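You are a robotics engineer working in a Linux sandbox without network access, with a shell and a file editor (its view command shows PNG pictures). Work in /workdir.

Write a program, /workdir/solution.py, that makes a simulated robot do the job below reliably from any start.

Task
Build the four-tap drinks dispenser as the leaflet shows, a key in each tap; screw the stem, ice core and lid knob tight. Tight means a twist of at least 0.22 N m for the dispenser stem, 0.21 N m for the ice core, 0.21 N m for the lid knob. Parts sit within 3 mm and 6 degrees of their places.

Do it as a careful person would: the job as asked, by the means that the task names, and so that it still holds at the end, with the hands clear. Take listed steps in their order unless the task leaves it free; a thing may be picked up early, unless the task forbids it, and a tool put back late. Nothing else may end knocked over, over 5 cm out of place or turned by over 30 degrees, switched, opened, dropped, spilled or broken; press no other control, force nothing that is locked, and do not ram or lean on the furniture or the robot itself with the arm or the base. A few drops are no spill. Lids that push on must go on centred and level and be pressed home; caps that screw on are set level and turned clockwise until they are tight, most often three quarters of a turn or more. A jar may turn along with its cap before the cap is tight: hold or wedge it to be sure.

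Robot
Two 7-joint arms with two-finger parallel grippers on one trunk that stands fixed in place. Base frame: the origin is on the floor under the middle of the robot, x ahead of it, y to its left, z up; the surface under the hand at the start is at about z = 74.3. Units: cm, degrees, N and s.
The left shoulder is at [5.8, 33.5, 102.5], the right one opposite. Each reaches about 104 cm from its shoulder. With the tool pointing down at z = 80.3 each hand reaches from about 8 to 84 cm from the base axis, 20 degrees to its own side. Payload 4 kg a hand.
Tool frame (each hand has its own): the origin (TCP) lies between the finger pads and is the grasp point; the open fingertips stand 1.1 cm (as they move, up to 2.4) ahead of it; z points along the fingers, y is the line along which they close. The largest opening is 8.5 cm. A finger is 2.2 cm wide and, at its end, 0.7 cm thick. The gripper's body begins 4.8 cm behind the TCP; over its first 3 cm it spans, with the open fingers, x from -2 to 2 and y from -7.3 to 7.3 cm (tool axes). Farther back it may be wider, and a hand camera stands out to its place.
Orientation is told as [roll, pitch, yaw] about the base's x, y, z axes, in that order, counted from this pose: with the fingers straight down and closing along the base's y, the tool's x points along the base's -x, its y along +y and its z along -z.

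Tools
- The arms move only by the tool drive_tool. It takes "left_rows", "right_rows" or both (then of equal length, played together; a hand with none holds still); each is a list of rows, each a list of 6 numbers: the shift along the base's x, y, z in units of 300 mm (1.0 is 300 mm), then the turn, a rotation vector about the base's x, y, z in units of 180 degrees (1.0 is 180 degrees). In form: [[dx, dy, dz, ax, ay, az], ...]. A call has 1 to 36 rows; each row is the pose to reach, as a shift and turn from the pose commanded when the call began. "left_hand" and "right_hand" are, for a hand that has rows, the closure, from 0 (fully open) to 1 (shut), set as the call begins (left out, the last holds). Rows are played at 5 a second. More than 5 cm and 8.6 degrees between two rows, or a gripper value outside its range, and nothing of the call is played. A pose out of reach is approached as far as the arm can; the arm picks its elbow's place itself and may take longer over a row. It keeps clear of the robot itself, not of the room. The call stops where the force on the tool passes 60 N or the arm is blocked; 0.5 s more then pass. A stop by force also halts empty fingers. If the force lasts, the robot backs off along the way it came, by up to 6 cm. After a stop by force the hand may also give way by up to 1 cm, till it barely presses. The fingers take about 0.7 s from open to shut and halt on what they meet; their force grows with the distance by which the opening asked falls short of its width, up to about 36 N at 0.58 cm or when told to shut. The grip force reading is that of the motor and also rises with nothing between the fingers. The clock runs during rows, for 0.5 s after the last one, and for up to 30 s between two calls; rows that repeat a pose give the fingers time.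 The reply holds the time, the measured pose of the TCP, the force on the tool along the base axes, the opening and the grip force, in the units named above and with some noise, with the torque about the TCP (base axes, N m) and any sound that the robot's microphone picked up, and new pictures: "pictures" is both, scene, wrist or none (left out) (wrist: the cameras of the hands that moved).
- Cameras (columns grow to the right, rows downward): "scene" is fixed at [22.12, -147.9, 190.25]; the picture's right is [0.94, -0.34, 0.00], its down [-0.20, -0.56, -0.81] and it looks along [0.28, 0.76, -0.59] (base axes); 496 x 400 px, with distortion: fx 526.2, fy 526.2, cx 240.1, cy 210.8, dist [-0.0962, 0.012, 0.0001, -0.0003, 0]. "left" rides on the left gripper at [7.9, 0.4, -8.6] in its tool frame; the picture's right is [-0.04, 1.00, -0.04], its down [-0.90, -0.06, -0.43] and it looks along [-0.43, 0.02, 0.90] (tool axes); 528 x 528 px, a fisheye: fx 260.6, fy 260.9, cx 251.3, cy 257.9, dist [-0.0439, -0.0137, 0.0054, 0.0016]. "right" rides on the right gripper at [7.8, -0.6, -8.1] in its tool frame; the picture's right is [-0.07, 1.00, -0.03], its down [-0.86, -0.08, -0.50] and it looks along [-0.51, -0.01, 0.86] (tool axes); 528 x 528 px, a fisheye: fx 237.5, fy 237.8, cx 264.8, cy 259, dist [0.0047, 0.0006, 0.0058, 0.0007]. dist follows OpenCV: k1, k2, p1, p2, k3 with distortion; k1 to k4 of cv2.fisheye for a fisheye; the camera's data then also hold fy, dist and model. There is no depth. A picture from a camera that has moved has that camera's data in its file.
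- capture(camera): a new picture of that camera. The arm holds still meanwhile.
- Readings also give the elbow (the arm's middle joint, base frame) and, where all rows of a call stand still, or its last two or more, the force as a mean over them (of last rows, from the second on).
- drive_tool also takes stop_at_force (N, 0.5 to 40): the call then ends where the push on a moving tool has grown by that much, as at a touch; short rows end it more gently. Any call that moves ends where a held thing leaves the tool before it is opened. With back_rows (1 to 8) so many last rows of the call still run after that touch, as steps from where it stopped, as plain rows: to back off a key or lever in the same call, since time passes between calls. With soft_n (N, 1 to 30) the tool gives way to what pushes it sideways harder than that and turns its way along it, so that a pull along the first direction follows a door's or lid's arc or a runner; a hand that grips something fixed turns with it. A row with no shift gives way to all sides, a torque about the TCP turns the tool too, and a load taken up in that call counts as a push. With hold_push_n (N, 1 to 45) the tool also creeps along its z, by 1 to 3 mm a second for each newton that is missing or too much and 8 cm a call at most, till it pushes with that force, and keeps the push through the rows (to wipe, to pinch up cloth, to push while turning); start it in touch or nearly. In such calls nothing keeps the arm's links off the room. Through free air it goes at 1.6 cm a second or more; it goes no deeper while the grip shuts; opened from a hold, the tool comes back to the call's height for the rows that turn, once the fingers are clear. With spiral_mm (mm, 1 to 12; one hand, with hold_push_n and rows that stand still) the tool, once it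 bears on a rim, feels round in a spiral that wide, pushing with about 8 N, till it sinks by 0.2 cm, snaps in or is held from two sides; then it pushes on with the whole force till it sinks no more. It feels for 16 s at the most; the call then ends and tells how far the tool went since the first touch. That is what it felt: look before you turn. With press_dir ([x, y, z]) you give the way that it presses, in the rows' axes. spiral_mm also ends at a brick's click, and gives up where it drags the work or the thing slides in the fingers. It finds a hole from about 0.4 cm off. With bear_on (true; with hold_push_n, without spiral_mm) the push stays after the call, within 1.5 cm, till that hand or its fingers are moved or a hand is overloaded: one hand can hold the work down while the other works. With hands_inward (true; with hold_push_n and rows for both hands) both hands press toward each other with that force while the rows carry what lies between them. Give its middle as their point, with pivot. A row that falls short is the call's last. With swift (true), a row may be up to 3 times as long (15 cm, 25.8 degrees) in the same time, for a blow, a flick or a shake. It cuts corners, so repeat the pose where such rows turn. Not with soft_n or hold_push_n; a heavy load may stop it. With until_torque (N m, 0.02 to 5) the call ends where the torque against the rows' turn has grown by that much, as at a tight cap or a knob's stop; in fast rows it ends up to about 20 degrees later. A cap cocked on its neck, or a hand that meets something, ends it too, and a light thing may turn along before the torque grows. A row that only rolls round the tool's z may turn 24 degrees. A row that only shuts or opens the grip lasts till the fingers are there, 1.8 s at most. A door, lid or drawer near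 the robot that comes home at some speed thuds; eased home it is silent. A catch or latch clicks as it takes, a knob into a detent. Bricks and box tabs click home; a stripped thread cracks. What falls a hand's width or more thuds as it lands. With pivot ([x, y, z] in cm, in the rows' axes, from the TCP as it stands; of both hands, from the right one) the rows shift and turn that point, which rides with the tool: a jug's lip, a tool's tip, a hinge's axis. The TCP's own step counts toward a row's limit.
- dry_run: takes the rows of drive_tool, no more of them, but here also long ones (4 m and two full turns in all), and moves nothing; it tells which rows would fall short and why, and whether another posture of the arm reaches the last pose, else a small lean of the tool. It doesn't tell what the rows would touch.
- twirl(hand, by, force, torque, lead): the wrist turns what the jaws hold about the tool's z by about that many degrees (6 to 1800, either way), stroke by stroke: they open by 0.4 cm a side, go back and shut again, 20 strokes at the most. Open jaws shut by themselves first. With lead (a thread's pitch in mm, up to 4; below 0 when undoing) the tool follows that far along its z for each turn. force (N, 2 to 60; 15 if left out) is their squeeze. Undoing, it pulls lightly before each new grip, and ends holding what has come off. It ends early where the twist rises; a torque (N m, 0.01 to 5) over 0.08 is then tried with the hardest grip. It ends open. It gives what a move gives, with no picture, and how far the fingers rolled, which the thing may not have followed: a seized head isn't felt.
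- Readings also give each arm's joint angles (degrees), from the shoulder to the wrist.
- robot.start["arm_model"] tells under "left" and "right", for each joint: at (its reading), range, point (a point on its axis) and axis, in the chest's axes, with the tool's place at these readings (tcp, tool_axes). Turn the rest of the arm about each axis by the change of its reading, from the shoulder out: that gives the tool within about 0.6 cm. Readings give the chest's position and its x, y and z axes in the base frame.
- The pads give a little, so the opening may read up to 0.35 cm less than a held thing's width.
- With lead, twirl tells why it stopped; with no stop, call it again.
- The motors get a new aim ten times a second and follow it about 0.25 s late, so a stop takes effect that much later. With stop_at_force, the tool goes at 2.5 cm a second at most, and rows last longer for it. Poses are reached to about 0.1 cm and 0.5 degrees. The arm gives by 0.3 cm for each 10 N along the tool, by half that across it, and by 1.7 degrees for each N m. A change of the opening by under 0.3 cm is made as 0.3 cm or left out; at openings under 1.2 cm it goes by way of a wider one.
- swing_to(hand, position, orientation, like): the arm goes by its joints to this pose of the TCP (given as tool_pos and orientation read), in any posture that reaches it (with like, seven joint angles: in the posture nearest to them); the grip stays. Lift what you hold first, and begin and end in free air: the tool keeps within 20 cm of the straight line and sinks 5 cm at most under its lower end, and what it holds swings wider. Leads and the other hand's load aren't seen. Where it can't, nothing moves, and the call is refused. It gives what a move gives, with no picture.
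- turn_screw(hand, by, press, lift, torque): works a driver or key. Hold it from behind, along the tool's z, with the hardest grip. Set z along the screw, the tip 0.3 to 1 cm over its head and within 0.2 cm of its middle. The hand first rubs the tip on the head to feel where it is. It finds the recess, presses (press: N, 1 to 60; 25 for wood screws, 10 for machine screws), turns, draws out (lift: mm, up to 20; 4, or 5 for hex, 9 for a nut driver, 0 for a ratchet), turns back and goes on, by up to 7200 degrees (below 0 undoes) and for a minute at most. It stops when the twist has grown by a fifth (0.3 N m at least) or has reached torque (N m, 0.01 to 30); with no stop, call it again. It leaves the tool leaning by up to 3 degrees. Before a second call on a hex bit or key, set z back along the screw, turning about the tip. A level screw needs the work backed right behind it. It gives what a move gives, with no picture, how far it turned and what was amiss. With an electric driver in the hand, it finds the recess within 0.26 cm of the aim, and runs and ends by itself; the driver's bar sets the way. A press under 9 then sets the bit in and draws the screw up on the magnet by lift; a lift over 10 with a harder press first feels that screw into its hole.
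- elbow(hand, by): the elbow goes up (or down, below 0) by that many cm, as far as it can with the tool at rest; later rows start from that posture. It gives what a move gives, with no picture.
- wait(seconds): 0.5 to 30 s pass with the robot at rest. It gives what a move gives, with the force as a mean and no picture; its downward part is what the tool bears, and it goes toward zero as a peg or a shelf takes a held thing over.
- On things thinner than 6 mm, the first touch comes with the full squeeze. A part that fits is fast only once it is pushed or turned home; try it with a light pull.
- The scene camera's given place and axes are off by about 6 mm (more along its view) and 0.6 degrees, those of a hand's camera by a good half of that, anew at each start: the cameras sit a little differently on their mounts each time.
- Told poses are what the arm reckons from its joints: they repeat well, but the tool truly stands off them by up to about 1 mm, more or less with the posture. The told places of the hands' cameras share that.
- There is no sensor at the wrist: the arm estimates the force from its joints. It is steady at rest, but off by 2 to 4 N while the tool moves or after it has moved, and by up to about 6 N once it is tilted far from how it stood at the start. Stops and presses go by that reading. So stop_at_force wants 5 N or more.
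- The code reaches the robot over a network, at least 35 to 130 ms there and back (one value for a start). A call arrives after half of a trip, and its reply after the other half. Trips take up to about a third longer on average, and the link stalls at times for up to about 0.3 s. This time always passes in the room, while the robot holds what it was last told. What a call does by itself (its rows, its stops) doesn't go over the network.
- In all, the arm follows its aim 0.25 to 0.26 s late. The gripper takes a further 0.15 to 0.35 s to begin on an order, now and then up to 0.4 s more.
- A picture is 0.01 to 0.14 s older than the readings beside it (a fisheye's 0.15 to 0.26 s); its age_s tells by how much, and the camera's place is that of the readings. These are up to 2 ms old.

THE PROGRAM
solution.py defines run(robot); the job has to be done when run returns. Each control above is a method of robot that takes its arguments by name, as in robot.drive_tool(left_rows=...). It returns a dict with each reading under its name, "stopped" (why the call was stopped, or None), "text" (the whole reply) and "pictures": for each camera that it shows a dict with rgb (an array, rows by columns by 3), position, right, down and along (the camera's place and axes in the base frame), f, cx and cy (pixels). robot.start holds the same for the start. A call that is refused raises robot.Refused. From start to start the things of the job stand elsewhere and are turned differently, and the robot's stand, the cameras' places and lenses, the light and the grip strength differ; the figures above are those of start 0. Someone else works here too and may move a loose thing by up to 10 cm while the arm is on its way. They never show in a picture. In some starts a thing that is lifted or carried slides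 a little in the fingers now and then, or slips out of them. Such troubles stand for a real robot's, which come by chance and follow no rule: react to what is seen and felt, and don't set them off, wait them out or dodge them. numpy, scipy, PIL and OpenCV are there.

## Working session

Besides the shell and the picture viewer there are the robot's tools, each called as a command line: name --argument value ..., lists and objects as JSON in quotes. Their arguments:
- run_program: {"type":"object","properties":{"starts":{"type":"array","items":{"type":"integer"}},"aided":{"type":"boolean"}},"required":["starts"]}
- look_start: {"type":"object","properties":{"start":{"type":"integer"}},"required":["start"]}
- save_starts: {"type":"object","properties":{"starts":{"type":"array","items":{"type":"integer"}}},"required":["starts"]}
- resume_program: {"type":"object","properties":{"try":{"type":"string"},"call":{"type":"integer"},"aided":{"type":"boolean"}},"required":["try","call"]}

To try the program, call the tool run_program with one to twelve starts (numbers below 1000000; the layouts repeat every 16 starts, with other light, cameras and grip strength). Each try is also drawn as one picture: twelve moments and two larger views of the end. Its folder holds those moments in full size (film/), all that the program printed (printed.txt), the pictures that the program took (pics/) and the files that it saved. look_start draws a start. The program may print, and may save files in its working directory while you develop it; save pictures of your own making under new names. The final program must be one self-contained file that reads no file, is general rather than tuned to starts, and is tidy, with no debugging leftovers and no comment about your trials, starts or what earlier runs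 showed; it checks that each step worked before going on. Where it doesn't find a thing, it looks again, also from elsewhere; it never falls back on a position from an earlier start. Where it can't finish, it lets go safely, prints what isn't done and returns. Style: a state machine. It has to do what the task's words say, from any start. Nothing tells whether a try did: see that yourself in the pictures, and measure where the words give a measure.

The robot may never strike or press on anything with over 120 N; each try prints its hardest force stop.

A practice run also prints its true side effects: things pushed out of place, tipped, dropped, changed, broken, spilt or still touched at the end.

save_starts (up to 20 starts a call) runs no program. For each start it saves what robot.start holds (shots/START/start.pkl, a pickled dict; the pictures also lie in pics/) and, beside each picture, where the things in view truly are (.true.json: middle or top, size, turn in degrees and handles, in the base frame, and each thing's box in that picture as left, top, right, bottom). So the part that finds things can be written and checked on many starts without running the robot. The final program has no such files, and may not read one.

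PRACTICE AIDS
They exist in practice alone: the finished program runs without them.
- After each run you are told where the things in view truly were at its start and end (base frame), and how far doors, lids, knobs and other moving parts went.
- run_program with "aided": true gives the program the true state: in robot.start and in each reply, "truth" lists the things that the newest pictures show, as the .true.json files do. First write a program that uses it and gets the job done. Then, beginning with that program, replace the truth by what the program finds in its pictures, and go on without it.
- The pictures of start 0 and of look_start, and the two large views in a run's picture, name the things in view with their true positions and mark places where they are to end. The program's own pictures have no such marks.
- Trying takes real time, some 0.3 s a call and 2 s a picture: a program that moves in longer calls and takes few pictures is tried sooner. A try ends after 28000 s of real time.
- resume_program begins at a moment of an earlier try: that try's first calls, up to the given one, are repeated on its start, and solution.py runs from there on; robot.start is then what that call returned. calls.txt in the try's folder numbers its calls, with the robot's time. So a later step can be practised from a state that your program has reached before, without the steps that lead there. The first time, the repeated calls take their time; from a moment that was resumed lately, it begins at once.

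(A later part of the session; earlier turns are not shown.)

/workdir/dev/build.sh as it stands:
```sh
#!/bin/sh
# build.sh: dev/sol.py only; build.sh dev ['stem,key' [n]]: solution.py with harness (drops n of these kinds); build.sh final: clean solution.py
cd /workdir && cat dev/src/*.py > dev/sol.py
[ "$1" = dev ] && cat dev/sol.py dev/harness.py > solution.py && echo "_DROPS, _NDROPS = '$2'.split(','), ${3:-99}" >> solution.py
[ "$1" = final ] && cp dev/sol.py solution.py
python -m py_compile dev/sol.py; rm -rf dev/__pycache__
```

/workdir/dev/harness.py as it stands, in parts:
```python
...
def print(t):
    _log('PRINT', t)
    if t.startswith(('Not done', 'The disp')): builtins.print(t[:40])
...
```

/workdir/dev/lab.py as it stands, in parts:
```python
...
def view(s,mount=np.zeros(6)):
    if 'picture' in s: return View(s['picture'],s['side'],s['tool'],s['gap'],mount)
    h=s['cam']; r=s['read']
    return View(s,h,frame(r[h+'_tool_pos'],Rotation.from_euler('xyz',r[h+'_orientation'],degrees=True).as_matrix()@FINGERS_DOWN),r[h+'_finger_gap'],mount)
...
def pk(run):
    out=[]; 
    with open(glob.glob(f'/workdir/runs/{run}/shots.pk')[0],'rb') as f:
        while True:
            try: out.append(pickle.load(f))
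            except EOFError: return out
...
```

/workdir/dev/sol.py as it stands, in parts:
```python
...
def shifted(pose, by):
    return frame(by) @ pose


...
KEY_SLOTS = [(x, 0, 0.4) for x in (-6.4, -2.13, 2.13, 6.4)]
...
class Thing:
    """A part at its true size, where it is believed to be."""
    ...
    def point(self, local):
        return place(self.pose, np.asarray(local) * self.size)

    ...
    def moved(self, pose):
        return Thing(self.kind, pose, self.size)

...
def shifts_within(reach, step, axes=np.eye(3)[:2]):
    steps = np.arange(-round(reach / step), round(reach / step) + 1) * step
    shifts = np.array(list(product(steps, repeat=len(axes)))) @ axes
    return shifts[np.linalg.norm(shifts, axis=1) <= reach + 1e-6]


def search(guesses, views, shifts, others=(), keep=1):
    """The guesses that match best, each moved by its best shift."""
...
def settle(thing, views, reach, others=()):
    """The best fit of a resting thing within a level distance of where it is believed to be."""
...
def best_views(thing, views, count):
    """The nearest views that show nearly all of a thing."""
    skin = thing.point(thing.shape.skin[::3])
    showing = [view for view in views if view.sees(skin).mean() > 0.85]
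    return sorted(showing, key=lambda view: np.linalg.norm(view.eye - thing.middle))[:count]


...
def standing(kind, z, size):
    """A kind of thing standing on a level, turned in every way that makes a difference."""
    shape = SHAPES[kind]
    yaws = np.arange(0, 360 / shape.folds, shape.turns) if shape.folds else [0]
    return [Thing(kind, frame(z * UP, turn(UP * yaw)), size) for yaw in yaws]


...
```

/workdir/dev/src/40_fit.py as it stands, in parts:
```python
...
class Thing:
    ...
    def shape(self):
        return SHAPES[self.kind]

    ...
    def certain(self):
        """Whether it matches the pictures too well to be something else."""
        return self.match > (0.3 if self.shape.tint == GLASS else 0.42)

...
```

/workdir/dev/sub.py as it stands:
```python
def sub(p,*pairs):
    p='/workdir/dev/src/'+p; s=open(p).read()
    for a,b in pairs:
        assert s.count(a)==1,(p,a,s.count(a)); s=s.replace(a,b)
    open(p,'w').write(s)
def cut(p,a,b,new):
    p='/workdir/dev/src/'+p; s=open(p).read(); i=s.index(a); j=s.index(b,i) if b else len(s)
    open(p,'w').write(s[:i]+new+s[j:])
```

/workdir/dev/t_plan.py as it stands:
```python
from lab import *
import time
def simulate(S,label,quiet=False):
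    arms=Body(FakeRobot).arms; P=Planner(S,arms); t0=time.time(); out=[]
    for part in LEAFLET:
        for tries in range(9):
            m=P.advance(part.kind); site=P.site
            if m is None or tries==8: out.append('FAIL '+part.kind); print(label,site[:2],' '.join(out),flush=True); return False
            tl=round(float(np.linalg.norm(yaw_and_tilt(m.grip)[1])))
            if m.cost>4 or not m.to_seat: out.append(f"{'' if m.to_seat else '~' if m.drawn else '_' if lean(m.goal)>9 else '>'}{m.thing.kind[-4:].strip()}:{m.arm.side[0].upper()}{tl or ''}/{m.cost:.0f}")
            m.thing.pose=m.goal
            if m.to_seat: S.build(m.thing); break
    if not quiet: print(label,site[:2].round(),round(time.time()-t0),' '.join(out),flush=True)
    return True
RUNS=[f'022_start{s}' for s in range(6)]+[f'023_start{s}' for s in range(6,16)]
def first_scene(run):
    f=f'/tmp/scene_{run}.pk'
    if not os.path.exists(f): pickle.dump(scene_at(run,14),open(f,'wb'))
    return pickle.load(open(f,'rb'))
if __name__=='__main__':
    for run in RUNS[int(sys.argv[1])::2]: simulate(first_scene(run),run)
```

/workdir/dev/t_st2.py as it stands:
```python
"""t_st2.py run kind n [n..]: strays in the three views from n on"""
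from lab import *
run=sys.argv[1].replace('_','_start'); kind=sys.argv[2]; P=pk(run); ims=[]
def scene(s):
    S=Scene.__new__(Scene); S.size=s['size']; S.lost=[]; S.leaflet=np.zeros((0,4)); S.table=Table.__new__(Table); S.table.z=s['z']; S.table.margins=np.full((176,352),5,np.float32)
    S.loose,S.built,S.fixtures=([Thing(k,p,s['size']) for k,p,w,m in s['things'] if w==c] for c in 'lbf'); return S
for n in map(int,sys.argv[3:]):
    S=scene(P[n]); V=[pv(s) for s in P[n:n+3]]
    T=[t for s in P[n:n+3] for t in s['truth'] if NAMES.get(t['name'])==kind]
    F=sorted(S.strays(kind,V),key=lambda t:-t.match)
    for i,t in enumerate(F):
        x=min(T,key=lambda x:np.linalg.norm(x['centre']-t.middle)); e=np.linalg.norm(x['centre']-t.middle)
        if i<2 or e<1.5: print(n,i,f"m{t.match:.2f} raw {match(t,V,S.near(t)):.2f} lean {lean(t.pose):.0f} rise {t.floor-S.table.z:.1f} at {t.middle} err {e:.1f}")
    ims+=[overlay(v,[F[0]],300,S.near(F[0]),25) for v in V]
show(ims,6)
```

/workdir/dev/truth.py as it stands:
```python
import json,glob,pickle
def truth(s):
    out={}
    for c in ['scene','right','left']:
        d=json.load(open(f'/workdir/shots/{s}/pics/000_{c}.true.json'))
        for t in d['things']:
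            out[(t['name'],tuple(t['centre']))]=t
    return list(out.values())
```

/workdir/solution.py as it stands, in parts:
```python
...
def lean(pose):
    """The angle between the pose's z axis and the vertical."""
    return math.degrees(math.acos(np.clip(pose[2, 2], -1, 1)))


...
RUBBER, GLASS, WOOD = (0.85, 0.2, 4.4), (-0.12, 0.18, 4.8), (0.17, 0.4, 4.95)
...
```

```bash
cd /workdir/dev; python t_st2.py 040_23 key 11; cat > t_slot.py <<'E'
from lab import *
R={0:[],1:[]}
for d in sorted(glob.glob('/workdir/runs/027_*'))+['/workdir/runs/037_start23']:
    P=pk(os.path.basename(d)); I=[i for i,s in enumerate(P) if s['state']=='find'][::3][:14]
    first=next(i for i,s in enumerate(P) if s['things'])
    for n in I+[first]*(first>0):
        s=P[n]; B=[Thing(k,p,s['size']) for k,p,w,m in s['things'] if k=='key block']
        Q=P[n:n+3] if n!=first else P[:first]; V=[view(x,next(y['mount'] for y in P[::-1] if y['side']==x['side'])) for x in Q]
        if not B or not best_views(B[0],V,1): continue
        block=B[0]
        for slot in KEY_SLOTS:
            guesses = [key.moved(shifted(key.pose, block.point(slot))) for key in standing("key", 0, s['size'])]
            showing = best_views(guesses[0], V, 4) or V
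            key = settle(search(guesses, showing, shifts_within(0.3, 0.1), [block])[0], showing, 0.1, [block])
            R[int(any(x['name']=='tap key' and np.linalg.norm(x['centre']-key.middle)<1 for p in Q for x in p['truth']))].append(key.match)
for k in R: print(k,len(R[k]),np.percentile(R[k],[0,5,50,95,100]))
E
python t_slot.py
```

```text
11 0 m0.41 raw 0.43 lean 101 rise 0.0 at [ 65.05 -49.86  75.49] err 0.1
11 1 m0.22 raw 0.26 lean 6 rise 0.8 at [ 63.1  -59.14  77.34] err 9.7
0 101 [0.02 0.1  0.2  0.34 0.37]
1 67 [0.47 0.53 0.59 0.66 0.67]
```

```bash
cd /workdir/dev; python - <<'E'
from sub import *
sub('40_fit.py',('''        return self.match > (0.3 if self.shape.tint == GLASS else 0.42)''','''        faint = self.shape.tint == GLASS or (self.kind == "key" and lean(self.pose) > 45)
        return self.match > (0.31 if faint else 0.42)'''))
E
./build.sh; python resume.py 027_23 109; echo "MOST_SEARCHES=1; MOST_TRIES=12; SEARCH=SEARCH[:1]" >> ../solution.py
```

```text
resume from call 271 check ice core
271 762.6 s drive_tool
   c271 t762.6 r 4  [57.93 -60.91 101.2] [0.0 0.1 -66.0] F[-
```

resume_program --try "027_start23" --call 271 --aided true

```text
start 23: the program ran to its end; ended at 963 s after 58 calls; force stops 0; side effects: none; picture: runs/041_start23/film.png
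truly, at the start (base frame, cm): dispenser foot middle [70.7, -12.2, 77.5], turned -86.0 degrees; drip pan middle [76.2, 5.4, 75.6], turned -79.0 degrees; drip grid middle [65.4, 23.0, 76.0], turned -98.0 degrees; tap ring middle [76.9, -29.8, 76.6], turned -59.0 degrees; tap key middle [57.3, -20.9, 77.0], turned 100.0 degrees; tap key middle [58.0, -25.1, 77.0], turned 107.0 degrees; tap key middle [58.7, -29.3, 77.0], turned -14.0 degrees; tap key middle [59.5, -33.6, 77.0], turned -63.0 degrees; rubber seal middle [58.1, -2.6, 76.1], turned 59.0 degrees; glass globe middle [84.8, 27.5, 78.9], turned -74.0 degrees; strainer ring middle [54.9, -44.5, 75.6], turned -58.0 degrees; dispenser lid middle [78.2, -46.4, 76.7], turned -92.0 degrees; dispenser stem middle [62.6, 9.7, 80.6], turned -94.0 degrees; ice core middle [65.2, -37.2, 80.8], turned -125.0 degrees; lid knob middle [65.9, -24.0, 76.3], turned -88.0 degrees; key block middle [58.4, -27.2, 75.7], turned -80.0 degrees
truly, at the end (base frame, cm): dispenser foot middle [57.9, -60.9, 77.5], turned -138.0 degrees; drip pan middle [57.9, -60.8, 77.1], turned -142.0 degrees; drip grid middle [57.9, -60.8, 77.8], turned -146.0 degrees; tap ring middle [58.0, -60.9, 86.2], turned -100.0 degrees; tap key middle [52.4, -64.2, 78.7], turned -58.0 degrees; tap key middle [59.2, -54.2, 88.1], turned -10.0 degrees; tap key middle [51.3, -59.7, 88.1], turned -100.0 degrees; tap key middle [56.8, -67.7, 88.1], turned 170.0 degrees; rubber seal middle [58.0, -60.8, 88.3], turned -21.0 degrees; glass globe middle [58.0, -60.8, 92.5], turned -173.0 degrees; strainer ring middle [54.9, -44.5, 75.6], turned -58.0 degrees; dispenser lid middle [78.2, -46.4, 76.7], turned -92.0 degrees; dispenser stem middle [57.9, -60.9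, 84.7], turned 121.0 degrees; ice core middle [57.9, -60.9, 94.9], turned 72.0 degrees; lid knob middle [65.9, -24.0, 76.3], turned -88.0 degrees
Not done: key, strainer, lid, knob
```

```bash
cd /workdir/dev; grep -E 'KEYS|FOUND|PLAN |!!|hold' ../runs/041_start23/log.txt | grep -v '^ FIND\|RECOVER' | cut -c1-130 | tail -n +9 | head -20
```

```text
   hold v23 key m0.31 err[ 0.11 -0.04 -0.14] tilt 2
PLAN key right [ 64.49 -14.46  74.74] -> seat [ 56.8  -67.75  86.22] tilt 10 cost 41.6
   hold v27 key m0.49 err[-0.14 -0.04 -0.11] tilt 0
   hold v28 key m0.39 err[ 0.03  0.16 -0.14] tilt 0
```

```bash
cd /workdir/dev; ./build.sh dev; python t_plan.py 0 2>&1 | tail -4 | cut -c1-200
```

```text
023_start8 [57.  2.] 3 
023_start10 [ 64. -17.] 3 
023_start12 [ 58. -53.] 4 >iner:R/1 >lobe:L38/2
023_start14 [ 64. -15.] 3 
```

run_program --starts '[33,34,35,36,37,38,39,40,42,43,44,46]' --aided true

```text
start 33: the program ran to its end; ended at 853 s after 276 calls; force stops 0; side effects: none; picture: runs/042_start33/film.png
truly, at the start (base frame, cm): dispenser foot middle [67.6, -15.4, 77.2], turned -114.0 degrees; drip pan middle [80.2, 8.4, 75.1], turned -107.0 degrees; drip grid middle [77.3, -29.6, 75.5], turned -92.0 degrees; tap ring middle [63.2, 21.5, 76.2], turned -39.0 degrees; tap key middle [55.8, -26.4, 76.6], turned -33.0 degrees; tap key middle [56.5, -30.8, 76.6], turned -75.0 degrees; tap key middle [57.3, -35.2, 76.6], turned -147.0 degrees; tap key middle [58.1, -39.6, 76.6], turned 35.0 degrees; rubber seal middle [53.6, -0.9, 75.7], turned -86.0 degrees; glass globe middle [88.5, 25.6, 78.6], turned -67.0 degrees; strainer ring middle [60.9, -54.1, 75.1], turned -74.0 degrees; dispenser lid middle [77.5, -51.6, 76.3], turned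 -92.0 degrees; dispenser stem middle [64.3, 4.9, 80.3], turned -93.0 degrees; ice core middle [67.2, -41.3, 80.5], turned -65.0 degrees; lid knob middle [63.6, -29.5, 75.9], turned -88.0 degrees; key block middle [56.9, -33.0, 75.2], turned -80.0 degrees
truly, at the end (base frame, cm): drip pan middle [61.0, -12.9, 76.7], turned -122.0 degrees; drip grid middle [61.0, -12.8, 77.4], turned -75.0 degrees; tap ring middle [61.0, -12.9, 86.2], turned -20.0 degrees; tap key middle [58.6, -19.5, 88.2], turned -19.0 degrees; tap key middle [63.4, -6.2, 88.2], turned -19.0 degrees; tap key middle [67.7, -15.3, 88.2], turned -110.0 degrees; tap key middle [54.4, -10.5, 88.2], turned 72.0 degrees; rubber seal middle [61.0, -12.8, 88.3], turned -111.0 degrees; glass globe middle [61.0, -12.9, 92.8], turned -104.0 degrees; strainer ring middle [61.0, -12.8, 89.9], turned -30.0 degrees; dispenser lid middle [61.0, -12.9, 98.4], turned -64.0 degrees; dispenser stem middle [61.0, -12.8, 84.6], turned 51.0 degrees; ice core middle [61.0, -12.8, 95.3], turned 82.0 degrees; lid knob middle [61.0, -12.8, 101.9], turned 69.0 degrees
The dispenser is built.

start 34: the program ran to its end; ended at 1100 s after 348 calls; force stops 0; side effects: none; picture: runs/042_start34/film.png
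truly, at the start (base frame, cm): dispenser foot middle [70.6, -26.4, 76.7], turned -80.0 degrees; drip pan middle [83.8, -6.2, 74.8], turned -98.0 degrees; drip grid middle [70.2, -45.9, 75.1], turned -101.0 degrees; tap ring middle [72.3, 6.8, 75.8], turned -49.0 degrees; tap key middle [53.8, -40.1, 76.2], turned 64.0 degrees; tap key middle [53.0, -44.2, 76.2], turned 19.0 degrees; tap key middle [52.2, -48.3, 76.2], turned -17.0 degrees; tap key middle [51.4, -52.4, 76.2], turned -10.0 degrees; rubber seal middle [54.9, -15.7, 75.3], turned 103.0 degrees; glass globe middle [86.3, 10.3, 78.0], turned -87.0 degrees; strainer ring middle [57.9, -65.6, 74.8], turned -94.0 degrees; dispenser lid middle [72.0, -67.2, 75.8], turned -126.0 degrees; dispenser stem middle [68.1, -11.0, 79.7], turned -121.0 degrees; ice core middle [57.1, -48.7, 79.9], turned -76.0 degrees; lid knob middle [50.8, -32.0, 75.5], turned -114.0 degrees; key block middle [52.6, -46.2, 74.9], turned -101.0 degrees
truly, at the end (base frame, cm): drip pan middle [66.0, -27.0, 76.3], turned -111.0 degrees; drip grid middle [66.1, -27.0, 76.9], turned 166.0 degrees; tap ring middle [66.0, -27.1, 85.2], turned -109.0 degrees; tap key middle [72.4, -29.2, 87.1], turned 71.0 degrees; tap key middle [59.6, -24.9, 87.1], turned 71.0 degrees; tap key middle [63.9, -33.4, 87.1], turned -17.0 degrees; rubber seal middle [66.0, -27.0, 87.2], turned 83.0 degrees; glass globe middle [66.0, -27.0, 91.4], turned -109.0 degrees; strainer ring middle [66.1, -27.0, 88.7], turned -57.0 degrees; dispenser lid middle [66.0, -27.1, 96.7], turned -99.0 degrees; dispenser stem middle [66.0, -27.0, 83.7], turned -121.0 degrees; ice core middle [66.0, -27.0, 93.8], turned -71.0 degrees; lid knob middle [66.0, -27.0,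 100.0], turned -81.0 degrees; key block middle [52.6, -46.3, 74.9], turned -101.0 degrees
The dispenser is built.

start 35: the program ran to its end; ended at 794 s after 260 calls; force stops 0; side effects: none; picture: runs/042_start35/film.png
truly, at the start (base frame, cm): dispenser foot middle [72.2, -22.4, 76.4], turned -59.0 degrees; drip pan middle [85.5, -1.6, 74.5], turned -67.0 degrees; drip grid middle [76.8, -42.6, 74.9], turned -104.0 degrees; tap ring middle [66.3, 19.2, 75.5], turned -74.0 degrees; tap key middle [56.3, -37.2, 75.9], turned 65.0 degrees; tap key middle [55.7, -41.3, 75.9], turned -26.0 degrees; tap key middle [55.2, -45.5, 75.9], turned 173.0 degrees; tap key middle [54.6, -49.6, 75.9], turned 24.0 degrees; rubber seal middle [60.6, -3.7, 75.0], turned 52.0 degrees; glass globe middle [91.6, 18.7, 77.7], turned -140.0 degrees; strainer ring middle [57.8, -57.5, 74.5], turned -86.0 degrees; dispenser lid middle [74.6, -61.4, 75.6], turned -102.0 degrees; dispenser stem middle [68.9, -4.8, 79.4], turned -139.0 degrees; ice core middle [63.9, -47.6, 79.6], turned -120.0 degrees; lid knob middle [63.2, -40.1, 75.3], turned -104.0 degrees; key block middle [55.4, -43.4, 74.6], turned -98.0 degrees
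truly, at the end (base frame, cm): drip pan middle [66.1, -24.1, 76.0], turned -82.0 degrees; drip grid middle [66.1, -24.1, 76.6], turned -91.0 degrees; tap ring middle [66.1, -24.0, 84.9], turned -97.0 degrees; tap key middle [72.7, -24.8, 86.7], turned 83.0 degrees; tap key middle [66.9, -17.5, 86.7], turned -7.0 degrees; tap key middle [65.3, -30.6, 86.7], turned 174.0 degrees; tap key middle [59.5, -23.3, 86.7], turned 84.0 degrees; rubber seal middle [66.0, -24.1, 86.9], turned 31.0 degrees; glass globe middle [66.0, -24.0, 91.0], turned -179.0 degrees; strainer ring middle [66.0, -24.1, 88.3], turned -65.0 degrees; dispenser lid middle [66.1, -24.0, 96.2], turned -73.0 degrees; dispenser stem middle [66.0, -24.0, 83.4], turned -173.0 degrees; ice core middle [66.0, -24.0, 93.4], turned -167.0 degrees; lid knob middle [66.0, -24.0, 99.5], turned -171.0 degrees; key block middle [55.4, -43.4, 74.6], turned -98.0 degrees
The dispenser is built.

start 36: the program ran to its end; ended at 858 s after 283 calls; force stops 0; side effects: none; picture: runs/042_start36/film.png
truly, at the start (base frame, cm): dispenser foot middle [74.2, -16.2, 77.3], turned -76.0 degrees; drip pan middle [87.4, 4.6, 75.3], turned -88.0 degrees; drip grid middle [66.7, 21.2, 75.7], turned -94.0 degrees; tap ring middle [74.4, -32.5, 76.4], turned -57.0 degrees; tap key middle [53.9, -22.1, 76.8], turned 174.0 degrees; tap key middle [54.4, -26.5, 76.8], turned -87.0 degrees; tap key middle [54.9, -30.9, 76.8], turned 76.0 degrees; tap key middle [55.5, -35.3, 76.8], turned -109.0 degrees; rubber seal middle [55.8, -0.1, 75.8], turned 50.0 degrees; glass globe middle [90.6, 26.2, 78.7], turned -91.0 degrees; strainer ring middle [63.1, -48.1, 75.3], turned -85.0 degrees; dispenser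 lid middle [77.9, -47.6, 76.4], turned -72.0 degrees; dispenser stem middle [63.7, -0.4, 80.5], turned -100.0 degrees; ice core middle [63.4, -37.9, 80.7], turned -94.0 degrees; lid knob middle [61.1, -25.4, 76.1], turned -43.0 degrees; key block middle [54.7, -28.7, 75.4], turned -83.0 degrees
truly, at the end (base frame, cm): dispenser foot middle [54.0, -61.9, 77.3], turned -137.0 degrees; drip pan middle [54.0, -61.9, 76.9], turned -103.0 degrees; drip grid middle [54.1, -61.9, 77.6], turned -136.0 degrees; tap ring middle [54.1, -61.9, 86.4], turned -80.0 degrees; tap key middle [47.2, -63.2, 88.4], turned 99.0 degrees; tap key middle [61.1, -60.7, 88.4], turned 102.0 degrees; tap key middle [55.4, -68.9, 88.3], turned -169.0 degrees; glass globe middle [54.0, -61.9, 92.9], turned 173.0 degrees; strainer ring middle [54.1, -62.0, 90.0], turned -99.0 degrees; dispenser lid middle [54.0, -61.9, 98.5], turned -85.0 degrees; dispenser stem middle [54.0, -61.9, 84.7], turned 137.0 degrees; ice core middle [54.0, -61.9, 95.4], turned 129.0 degrees; lid knob middle [54.0, -61.9, 102.0], turned 75.0 degrees
The dispenser is built.

start 37: the program ran to its end; ended at 1188 s after 385 calls; force stops 0; side effects: none; picture: runs/042_start37/film.png
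truly, at the start (base frame, cm): dispenser foot middle [75.6, -14.2, 76.5], turned -90.0 degrees; drip pan middle [80.4, 3.3, 74.5], turned -102.0 degrees; drip grid middle [72.1, -35.5, 74.9], turned -71.0 degrees; tap ring middle [67.3, 15.4, 75.5], turned -67.0 degrees; tap key middle [50.9, -30.7, 75.9], turned -79.0 degrees; tap key middle [50.6, -35.0, 75.9], turned -1.0 degrees; tap key middle [50.3, -39.3, 75.9], turned -157.0 degrees; tap key middle [49.9, -43.6, 75.9], turned 95.0 degrees; rubber seal middle [62.2, -16.0, 75.1], turned -69.0 degrees; glass globe middle [91.3, 17.2, 77.8], turned -89.0 degrees; strainer ring middle [49.6, -55.0, 74.5], turned -142.0 degrees; dispenser lid middle [74.7, -53.9, 75.6], turned -84.0 degrees; dispenser stem middle [58.5, 4.8, 79.5], turned -122.0 degrees; ice core middle [58.4, -41.4, 79.7], turned -91.0 degrees; lid knob middle [58.0, -22.1, 75.2], turned -94.0 degrees; key block middle [50.4, -37.1, 74.6], turned -94.0 degrees
truly, at the end (base frame, cm): drip pan middle [58.1, -2.8, 76.0], turned -129.0 degrees; drip grid middle [58.1, -2.8, 76.7], turned -36.0 degrees; tap ring middle [58.2, -2.8, 85.2], turned -93.0 degrees; tap key middle [65.2, -3.2, 87.2], turned -93.0 degrees; tap key middle [57.8, -9.8, 87.2], turned 6.0 degrees; tap key middle [51.3, -2.5, 87.2], turned -95.0 degrees; rubber seal middle [58.2, -2.8, 87.3], turned -60.0 degrees; glass globe middle [58.1, -2.8, 91.6], turned -134.0 degrees; strainer ring middle [58.2, -2.8, 88.8], turned -80.0 degrees; dispenser lid middle [58.2, -2.8, 97.0], turned -25.0 degrees; dispenser stem middle [58.2, -2.8, 83.7], turned -137.0 degrees; ice core middle [58.2, -2.8, 94.0], turned -104.0 degrees; lid knob middle [58.2, -2.8, 100.4], turned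 -12.0 degrees
The dispenser is built.

start 38: the program ran to its end; ended at 891 s after 292 calls; force stops 0; side effects: none; picture: runs/042_start38/film.png
truly, at the start (base frame, cm): dispenser foot middle [66.3, -27.9, 76.8], turned -64.0 degrees; drip pan middle [84.1, -6.9, 74.9], turned -109.0 degrees; drip grid middle [69.3, -48.7, 75.2], turned -86.0 degrees; tap ring middle [71.7, 9.1, 75.9], turned -48.0 degrees; tap key middle [54.0, -34.9, 76.3], turned -80.0 degrees; tap key middle [53.1, -39.0, 76.3], turned -136.0 degrees; tap key middle [52.1, -43.2, 76.3], turned -78.0 degrees; tap key middle [51.2, -47.3, 76.3], turned -49.0 degrees; rubber seal middle [69.6, -15.0, 75.5], turned -106.0 degrees; glass globe middle [90.9, 8.9, 78.1], turned -75.0 degrees; strainer ring middle [56.6, -59.4, 74.9], turned -81.0 degrees; dispenser lid middle [69.3, -64.2, 75.9], turned -85.0 degrees; dispenser stem middle [65.7, -4.3, 79.8], turned -109.0 degrees; ice core middle [57.8, -49.1, 80.0], turned -106.0 degrees; lid knob middle [59.4, -44.6, 75.6], turned -134.0 degrees; key block middle [52.6, -41.1, 75.0], turned -103.0 degrees
truly, at the end (base frame, cm): drip pan middle [66.3, -27.9, 76.4], turned -110.0 degrees; drip grid middle [66.4, -27.9, 77.0], turned -61.0 degrees; tap ring middle [66.3, -27.9, 85.3], turned -82.0 degrees; tap key middle [59.7, -28.9, 87.2], turned -80.0 degrees; tap key middle [67.3, -34.6, 87.2], turned -170.0 degrees; tap key middle [73.0, -26.9, 87.2], turned -83.0 degrees; tap key middle [65.4, -21.3, 87.2], turned 10.0 degrees; rubber seal middle [66.3, -27.9, 87.4], turned -129.0 degrees; glass globe middle [66.4, -27.9, 91.6], turned -114.0 degrees; strainer ring middle [66.4, -27.8, 88.8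], turned -58.0 degrees; dispenser lid middle [66.4, -27.9, 96.8], turned -54.0 degrees; dispenser stem middle [66.4, -27.9, 83.8], turned 72.0 degrees; ice core middle [66.4, -27.9, 93.9], turned 56.0 degrees; lid knob middle [66.4, -27.9, 100.1], turned -54.0 degrees; key block middle [52.6, -41.1, 75.0], turned -103.0 degrees
The dispenser is built.

start 39: the program ran to its end; ended at 895 s after 302 calls; force stops 0; side effects: none; picture: runs/042_start39/film.png
truly, at the start (base frame, cm): dispenser foot middle [70.7, -12.2, 77.5], turned -86.0 degrees; drip pan middle [76.2, 5.5, 75.6], turned -79.0 degrees; drip grid middle [65.4, 23.0, 76.0], turned -98.0 degrees; tap ring middle [76.9, -29.8, 76.6], turned -59.0 degrees; tap key middle [57.3, -20.9, 77.0], turned 100.0 degrees; tap key middle [58.0, -25.1, 77.0], turned 107.0 degrees; tap key middle [58.7, -29.3, 77.0], turned -14.0 degrees; tap key middle [59.5, -33.5, 77.0], turned -63.0 degrees; rubber seal middle [58.1, -2.5, 76.1], turned 59.0 degrees; glass globe middle [84.8, 27.5, 78.9], turned -74.0 degrees; strainer ring middle [54.9, -44.5, 75.6], turned -58.0 degrees; dispenser lid middle [78.2, -46.4, 76.7], turned -92.0 degrees; dispenser stem middle [62.6, 9.7, 80.6], turned -94.0 degrees; ice core middle [65.2, -37.2, 80.8], turned -125.0 degrees; lid knob middle [65.9, -24.0, 76.3], turned -88.0 degrees; key block middle [58.4, -27.2, 75.7], turned -80.0 degrees
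truly, at the end (base frame, cm): drip pan middle [58.1, -61.1, 77.1], turned -140.0 degrees; drip grid middle [58.1, -61.0, 77.8], turned -138.0 degrees; tap ring middle [58.1, -61.1, 86.2], turned -81.0 degrees; tap key middle [57.0, -54.4, 88.1], turned 11.0 degrees; tap key middle [59.2, -67.8, 88.1], turned 7.0 degrees; tap key middle [51.4, -62.2, 88.1], turned -79.0 degrees; tap key middle [64.8, -60.0, 88.1], turned -80.0 degrees; glass globe middle [58.0, -61.0, 92.5], turned -170.0 degrees; strainer ring middle [58.0, -61.0, 89.7], turned -71.0 degrees; dispenser lid middle [58.1, -61.0, 97.9], turned -108.0 degrees; dispenser stem middle [58.1, -61.0, 84.7], turned 140.0 degrees; ice core middle [58.1, -61.0, 94.9], turned 94.0 degrees; lid knob middle [58.1, -61.0, 101.3], turned -23.0 degrees
The dispenser is built.

start 40: the program ran to its end; ended at 1227 s after 343 calls; force stops 0; side effects: none; picture: runs/042_start40/film.png
truly, at the start (base frame, cm): dispenser foot middle [67.3, 0.7, 76.0], turned -98.0 degrees; drip pan middle [89.7, 20.7, 74.0], turned -83.0 degrees; drip grid middle [85.1, -16.3, 74.4], turned -54.0 degrees; tap ring middle [87.5, -34.6, 75.1], turned -16.0 degrees; tap key middle [60.5, -10.9, 75.5], turned -159.0 degrees; tap key middle [61.2, -15.2, 75.5], turned -59.0 degrees; tap key middle [61.9, -19.6, 75.5], turned 23.0 degrees; tap key middle [62.6, -23.9, 75.5], turned -173.0 degrees; rubber seal middle [54.9, 14.7, 74.6], turned 91.0 degrees; glass globe middle [75.0, 43.8, 77.4], turned -77.0 degrees; strainer ring middle [73.6, -38.6, 74.0], turned -77.0 degrees; dispenser lid middle [58.1, 33.9, 75.1], turned -52.0 degrees; dispenser stem middle [59.5, 22.3, 79.2], turned -86.0 degrees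; ice core middle [69.2, -23.6, 79.3], turned -96.0 degrees; lid knob middle [67.6, -11.3, 74.8], turned -75.0 degrees; key block middle [61.6, -17.4, 74.1], turned -81.0 degrees
truly, at the end (base frame, cm): drip pan middle [56.7, 1.9, 75.6], turned -144.0 degrees; drip grid middle [56.9, 1.9, 76.3], turned -15.0 degrees; tap ring middle [56.9, 1.9, 85.0], turned 27.0 degrees; tap key middle [60.1, -4.3, 86.9], turned -153.0 degrees; tap key middle [53.6, 7.2, 77.0], turned -83.0 degrees; tap key middle [50.7, -1.3, 86.9], turned 117.0 degrees; tap key middle [53.7, 8.1, 86.9], turned -152.0 degrees; rubber seal middle [56.8, 2.0, 87.1], turned 70.0 degrees; glass globe middle [56.7, 1.9, 91.5], turned -126.0 degrees; strainer ring middle [73.6, -38.6, 74.0], turned -77.0 degrees; dispenser lid middle [58.1, 33.9, 75.1], turned -52.0 degrees; dispenser stem middle [56.8, 1.9, 83.4], turned 126.0 degrees; ice core middle [56.8, 1.9, 93.9], turned 118.0 degrees; lid knob middle [67.6, -11.3, 74.8], turned -75.0 degrees
Not done: key, key, strainer, lid, knob

start 42: the program ran to its end; ended at 914 s after 298 calls; force stops 0; side effects: none; picture: runs/042_start42/film.png
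truly, at the start (base frame, cm): dispenser foot middle [71.6, -12.6, 75.8], turned -107.0 degrees; drip pan middle [81.0, 3.2, 73.8], turned -91.0 degrees; drip grid middle [75.5, -34.8, 74.2], turned -99.0 degrees; tap ring middle [64.7, 21.2, 74.9], turned -72.0 degrees; tap key middle [56.3, -31.0, 75.2], turned -140.0 degrees; tap key middle [55.3, -35.1, 75.2], turned -1.0 degrees; tap key middle [54.4, -39.2, 75.2], turned 43.0 degrees; tap key middle [53.5, -43.3, 75.2], turned 102.0 degrees; rubber seal middle [54.8, -6.1, 74.5], turned 79.0 degrees; glass globe middle [84.2, 23.7, 77.1], turned -123.0 degrees; strainer ring middle [60.4, -57.7, 73.8], turned -54.0 degrees; dispenser lid middle [77.1, -54.2, 74.9], turned -94.0 degrees; dispenser stem middle [66.2, 1.0, 78.7], turned -119.0 degrees; ice core middle [64.8, -45.3, 78.9], turned -74.0 degrees; lid knob middle [61.3, -34.6, 74.6], turned -80.0 degrees; key block middle [54.9, -37.1, 73.9], turned -103.0 degrees
truly, at the end (base frame, cm): drip pan middle [64.1, -17.0, 75.3], turned -110.0 degrees; drip grid middle [64.2, -16.9, 76.0], turned -80.0 degrees; tap ring middle [64.1, -17.0, 84.3], turned -93.0 degrees; tap key middle [57.4, -16.7, 86.2], turned -97.0 degrees; tap key middle [63.8, -23.8, 86.2], turned -5.0 degrees; tap key middle [70.8, -17.5, 86.2], turned 86.0 degrees; tap key middle [64.5, -10.3, 86.2], turned 177.0 degrees; rubber seal middle [64.1, -17.0, 86.3], turned 57.0 degrees; glass globe middle [64.2, -17.0, 90.5], turned -159.0 degrees; strainer ring middle [64.1, -17.0, 87.7], turned -14.0 degrees; dispenser lid middle [64.1, -17.1, 95.7], turned -84.0 degrees; dispenser stem middle [64.2, -17.0, 82.8], turned 68.0 degrees; ice core middle [64.2, -17.0, 92.8], turned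 111.0 degrees; lid knob middle [64.2, -17.0, 99.0], turned 5.0 degrees
The dispenser is built.

start 43: the program ran to its end; ended at 843 s after 291 calls; force stops 0; side effects: none; picture: runs/042_start43/film.png
truly, at the start (base frame, cm): dispenser foot middle [70.2, -11.1, 77.1], turned -98.0 degrees; drip pan middle [75.9, -31.0, 75.2], turned -84.0 degrees; drip grid middle [74.1, 4.7, 75.5], turned -112.0 degrees; tap ring middle [67.3, 27.8, 76.2], turned -15.0 degrees; tap key middle [50.4, -28.8, 76.6], turned 171.0 degrees; tap key middle [51.2, -32.9, 76.6], turned -22.0 degrees; tap key middle [52.0, -37.1, 76.6], turned 106.0 degrees; tap key middle [52.8, -41.2, 76.6], turned -135.0 degrees; rubber seal middle [57.6, -7.6, 75.8], turned 114.0 degrees; glass globe middle [90.7, 18.6, 78.4], turned -113.0 degrees; strainer ring middle [63.1, -57.5, 75.2], turned -83.0 degrees; dispenser lid middle [76.0, -47.0, 76.3], turned -79.0 degrees; dispenser stem middle [63.3, -0.5, 80.1], turned -78.0 degrees; ice core middle [60.1, -43.0, 80.3], turned -59.0 degrees; lid knob middle [53.4, -15.6, 75.9], turned -81.0 degrees; key block middle [51.6, -35.0, 75.3], turned -79.0 degrees
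truly, at the end (base frame, cm): drip pan middle [65.2, -23.9, 76.7], turned -114.0 degrees; drip grid middle [65.2, -24.0, 77.3], turned -99.0 degrees; tap ring middle [65.2, -24.0, 85.7], turned -23.0 degrees; tap key middle [62.5, -30.2, 87.6], turned 157.0 degrees; tap key middle [71.4, -26.7, 87.6], turned -113.0 degrees; tap key middle [59.0, -21.3, 87.6], turned -114.0 degrees; rubber seal middle [65.2, -24.1, 87.7], turned 93.0 degrees; glass globe middle [65.1, -24.0, 91.9], turned -151.0 degrees; strainer ring middle [65.2, -24.0, 89.2], turned -59.0 degrees; dispenser lid middle [65.1, -24.0, 97.2], turned -54.0 degrees; dispenser stem middle [65.1, -24.0, 84.1], turned 45.0 degrees; ice core middle [65.1, -24.0, 94.3], turned 49.0 degrees; lid knob middle [65.1, -24.0, 100.5], turned 110.0 degrees
The dispenser is built.

start 44: the program ran to its end; ended at 876 s after 299 calls; force stops 0; side effects: none; picture: runs/042_start44/film.png
truly, at the start (base frame, cm): dispenser foot middle [76.1, -17.6, 75.7], turned -75.0 degrees; drip pan middle [82.7, -1.0, 73.9], turned -100.0 degrees; drip grid middle [77.8, -37.2, 74.2], turned -89.0 degrees; tap ring middle [70.9, 21.9, 74.9], turned -76.0 degrees; tap key middle [56.2, -19.9, 75.2], turned -21.0 degrees; tap key middle [55.0, -23.9, 75.2], turned -159.0 degrees; tap key middle [53.8, -27.9, 75.2], turned 134.0 degrees; tap key middle [52.7, -31.9, 75.2], turned 109.0 degrees; rubber seal middle [60.4, -9.6, 74.4], turned 99.0 degrees; glass globe middle [89.2, 21.3, 77.0], turned -144.0 degrees; strainer ring middle [54.5, -51.3, 73.9], turned -92.0 degrees; dispenser lid middle [76.2, -52.0, 74.9], turned -101.0 degrees; dispenser stem middle [68.0, -0.9, 78.7], turned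 -95.0 degrees; ice core middle [63.0, -40.5, 78.9], turned -100.0 degrees; lid knob middle [61.8, -32.8, 74.6], turned -93.0 degrees; key block middle [54.4, -25.9, 73.9], turned -106.0 degrees
truly, at the end (base frame, cm): dispenser foot middle [58.2, -53.0, 75.7], turned -94.0 degrees; drip pan middle [58.2, -53.0, 75.3], turned -73.0 degrees; drip grid middle [58.3, -53.0, 76.0], turned -108.0 degrees; tap ring middle [58.2, -53.0, 84.2], turned -112.0 degrees; tap key middle [55.7, -59.1, 86.1], turned 157.0 degrees; tap key middle [52.0, -50.5, 86.1], turned 66.0 degrees; tap key middle [64.4, -55.5, 86.1], turned 71.0 degrees; glass globe middle [58.2, -52.9, 90.4], turned 146.0 degrees; strainer ring middle [58.3, -53.0, 87.6], turned -92.0 degrees; dispenser lid middle [58.2, -53.0, 95.6], turned -114.0 degrees; dispenser stem middle [58.2, -53.0, 82.7], turned 145.0 degrees; ice core middle [58.2, -53.0, 92.7], turned 128.0 degrees; lid knob middle [58.2, -53.0, 98.8], turned -72.0 degrees
The dispenser is built.

start 46: the program ran to its end; ended at 854 s after 275 calls; force stops 0; side effects: none; picture: runs/042_start46/film.png
truly, at the start (base frame, cm): dispenser foot middle [73.9, -24.3, 77.0], turned -76.0 degrees; drip pan middle [90.3, -5.2, 75.1], turned -117.0 degrees; drip grid middle [70.6, -42.0, 75.4], turned -90.0 degrees; tap ring middle [69.4, 13.3, 76.1], turned -42.0 degrees; tap key middle [51.3, -30.6, 76.5], turned 80.0 degrees; tap key middle [50.4, -34.7, 76.5], turned -92.0 degrees; tap key middle [49.5, -38.9, 76.5], turned 88.0 degrees; tap key middle [48.6, -43.1, 76.5], turned -79.0 degrees; rubber seal middle [52.7, -21.1, 75.6], turned 51.0 degrees; glass globe middle [91.6, 9.5, 78.3], turned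 -108.0 degrees; strainer ring middle [54.0, -54.9, 75.1], turned -133.0 degrees; dispenser lid middle [73.2, -57.5, 76.1], turned -90.0 degrees; dispenser stem middle [66.6, -1.4, 80.0], turned -105.0 degrees; ice core middle [60.2, -43.4, 80.2], turned -84.0 degrees; lid knob middle [61.6, -32.3, 75.8], turned -91.0 degrees; key block middle [49.9, -36.8, 75.2], turned -102.0 degrees
truly, at the end (base frame, cm): drip pan middle [64.1, -13.8, 76.6], turned -87.0 degrees; drip grid middle [64.1, -13.8, 77.2], turned -60.0 degrees; tap ring middle [64.1, -13.9, 85.7], turned -96.0 degrees; tap key middle [70.9, -14.7, 87.6], turned 82.0 degrees; tap key middle [63.4, -20.7, 87.6], turned 175.0 degrees; tap key middle [57.3, -13.2, 87.6], turned 84.0 degrees; tap key middle [64.9, -7.2, 87.6], turned -6.0 degrees; rubber seal middle [64.1, -14.0, 87.7], turned 43.0 degrees; glass globe middle [64.1, -13.9, 92.0], turned -149.0 degrees; strainer ring middle [64.0, -13.9, 89.2], turned -96.0 degrees; dispenser lid middle [64.2, -13.9, 97.3], turned -40.0 degrees; dispenser stem middle [64.1, -13.9, 84.1], turned 178.0 degrees; ice core middle [64.1, -13.9, 94.3], turned -160.0 degrees; lid knob middle [64.1, -13.9, 100.6], turned 86.0 degrees; key block middle [49.9, -36.8, 75.2], turned -102.0 degrees
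The dispenser is built.
```

```bash
cd /workdir; ls; ls dev dev/src; wc -l dev/src/*; ls runs | tail -20
```

```text
__pycache__
dev
pics
runs
shots
solution.py
start0
dev:
base.py
build.sh
cal0.py
cal1.py
ev.sh
exp.py
exp1.py
exp2.py
exp3.py
exp4.py
exp5.py
exp6.py
exp7.py
harness.py
lab.py
lg.py
mount0.pkl
resume.py
sol.py
src
sub.py
t_aim.py
t_cal.py
t_col.py
t_core.py
t_end.py
t_find.py
t_ins.py
t_ins2.py
t_ins3.py
t_ins4.py
t_ins5.py
t_key.py
t_ky.py
t_lay.py
t_lid.py
t_lid2.py
t_low.py
t_m.py
t_model.py
t_nud.py
t_off.py
t_ortho.py
t_plan.py
t_sc.py
t_seal.py
t_slot.py
t_st2.py
t_stray.py
t_syn.py
t_th.py
t_x.py
t_z.py
tq.py
truth.py
v.py
vw.py
x_pan.py
x_screw.py
x_seal.py
x_survey.py

dev/src:
10_geometry.py
20_camera.py
30_shapes.py
40_fit.py
45_calibrate.py
50_find.py
60_arms.py
70_plan.py
80_machine.py
   177 dev/src/10_geometry.py
    92 dev/src/20_camera.py
   179 dev/src/30_shapes.py
   212 dev/src/40_fit.py
   106 dev/src/45_calibrate.py
   342 dev/src/50_find.py
   220 dev/src/60_arms.py
   337 dev/src/70_plan.py
   471 dev/src/80_machine.py
  2136 total
034_start23
035_start23
036_start19
037_start23
038_start23
039_start23
040_start23
041_start23
042_start33
042_start34
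042_start35
042_start36
042_start37
042_start38
042_start39
042_start40
042_start42
042_start43
042_start44
042_start46
```

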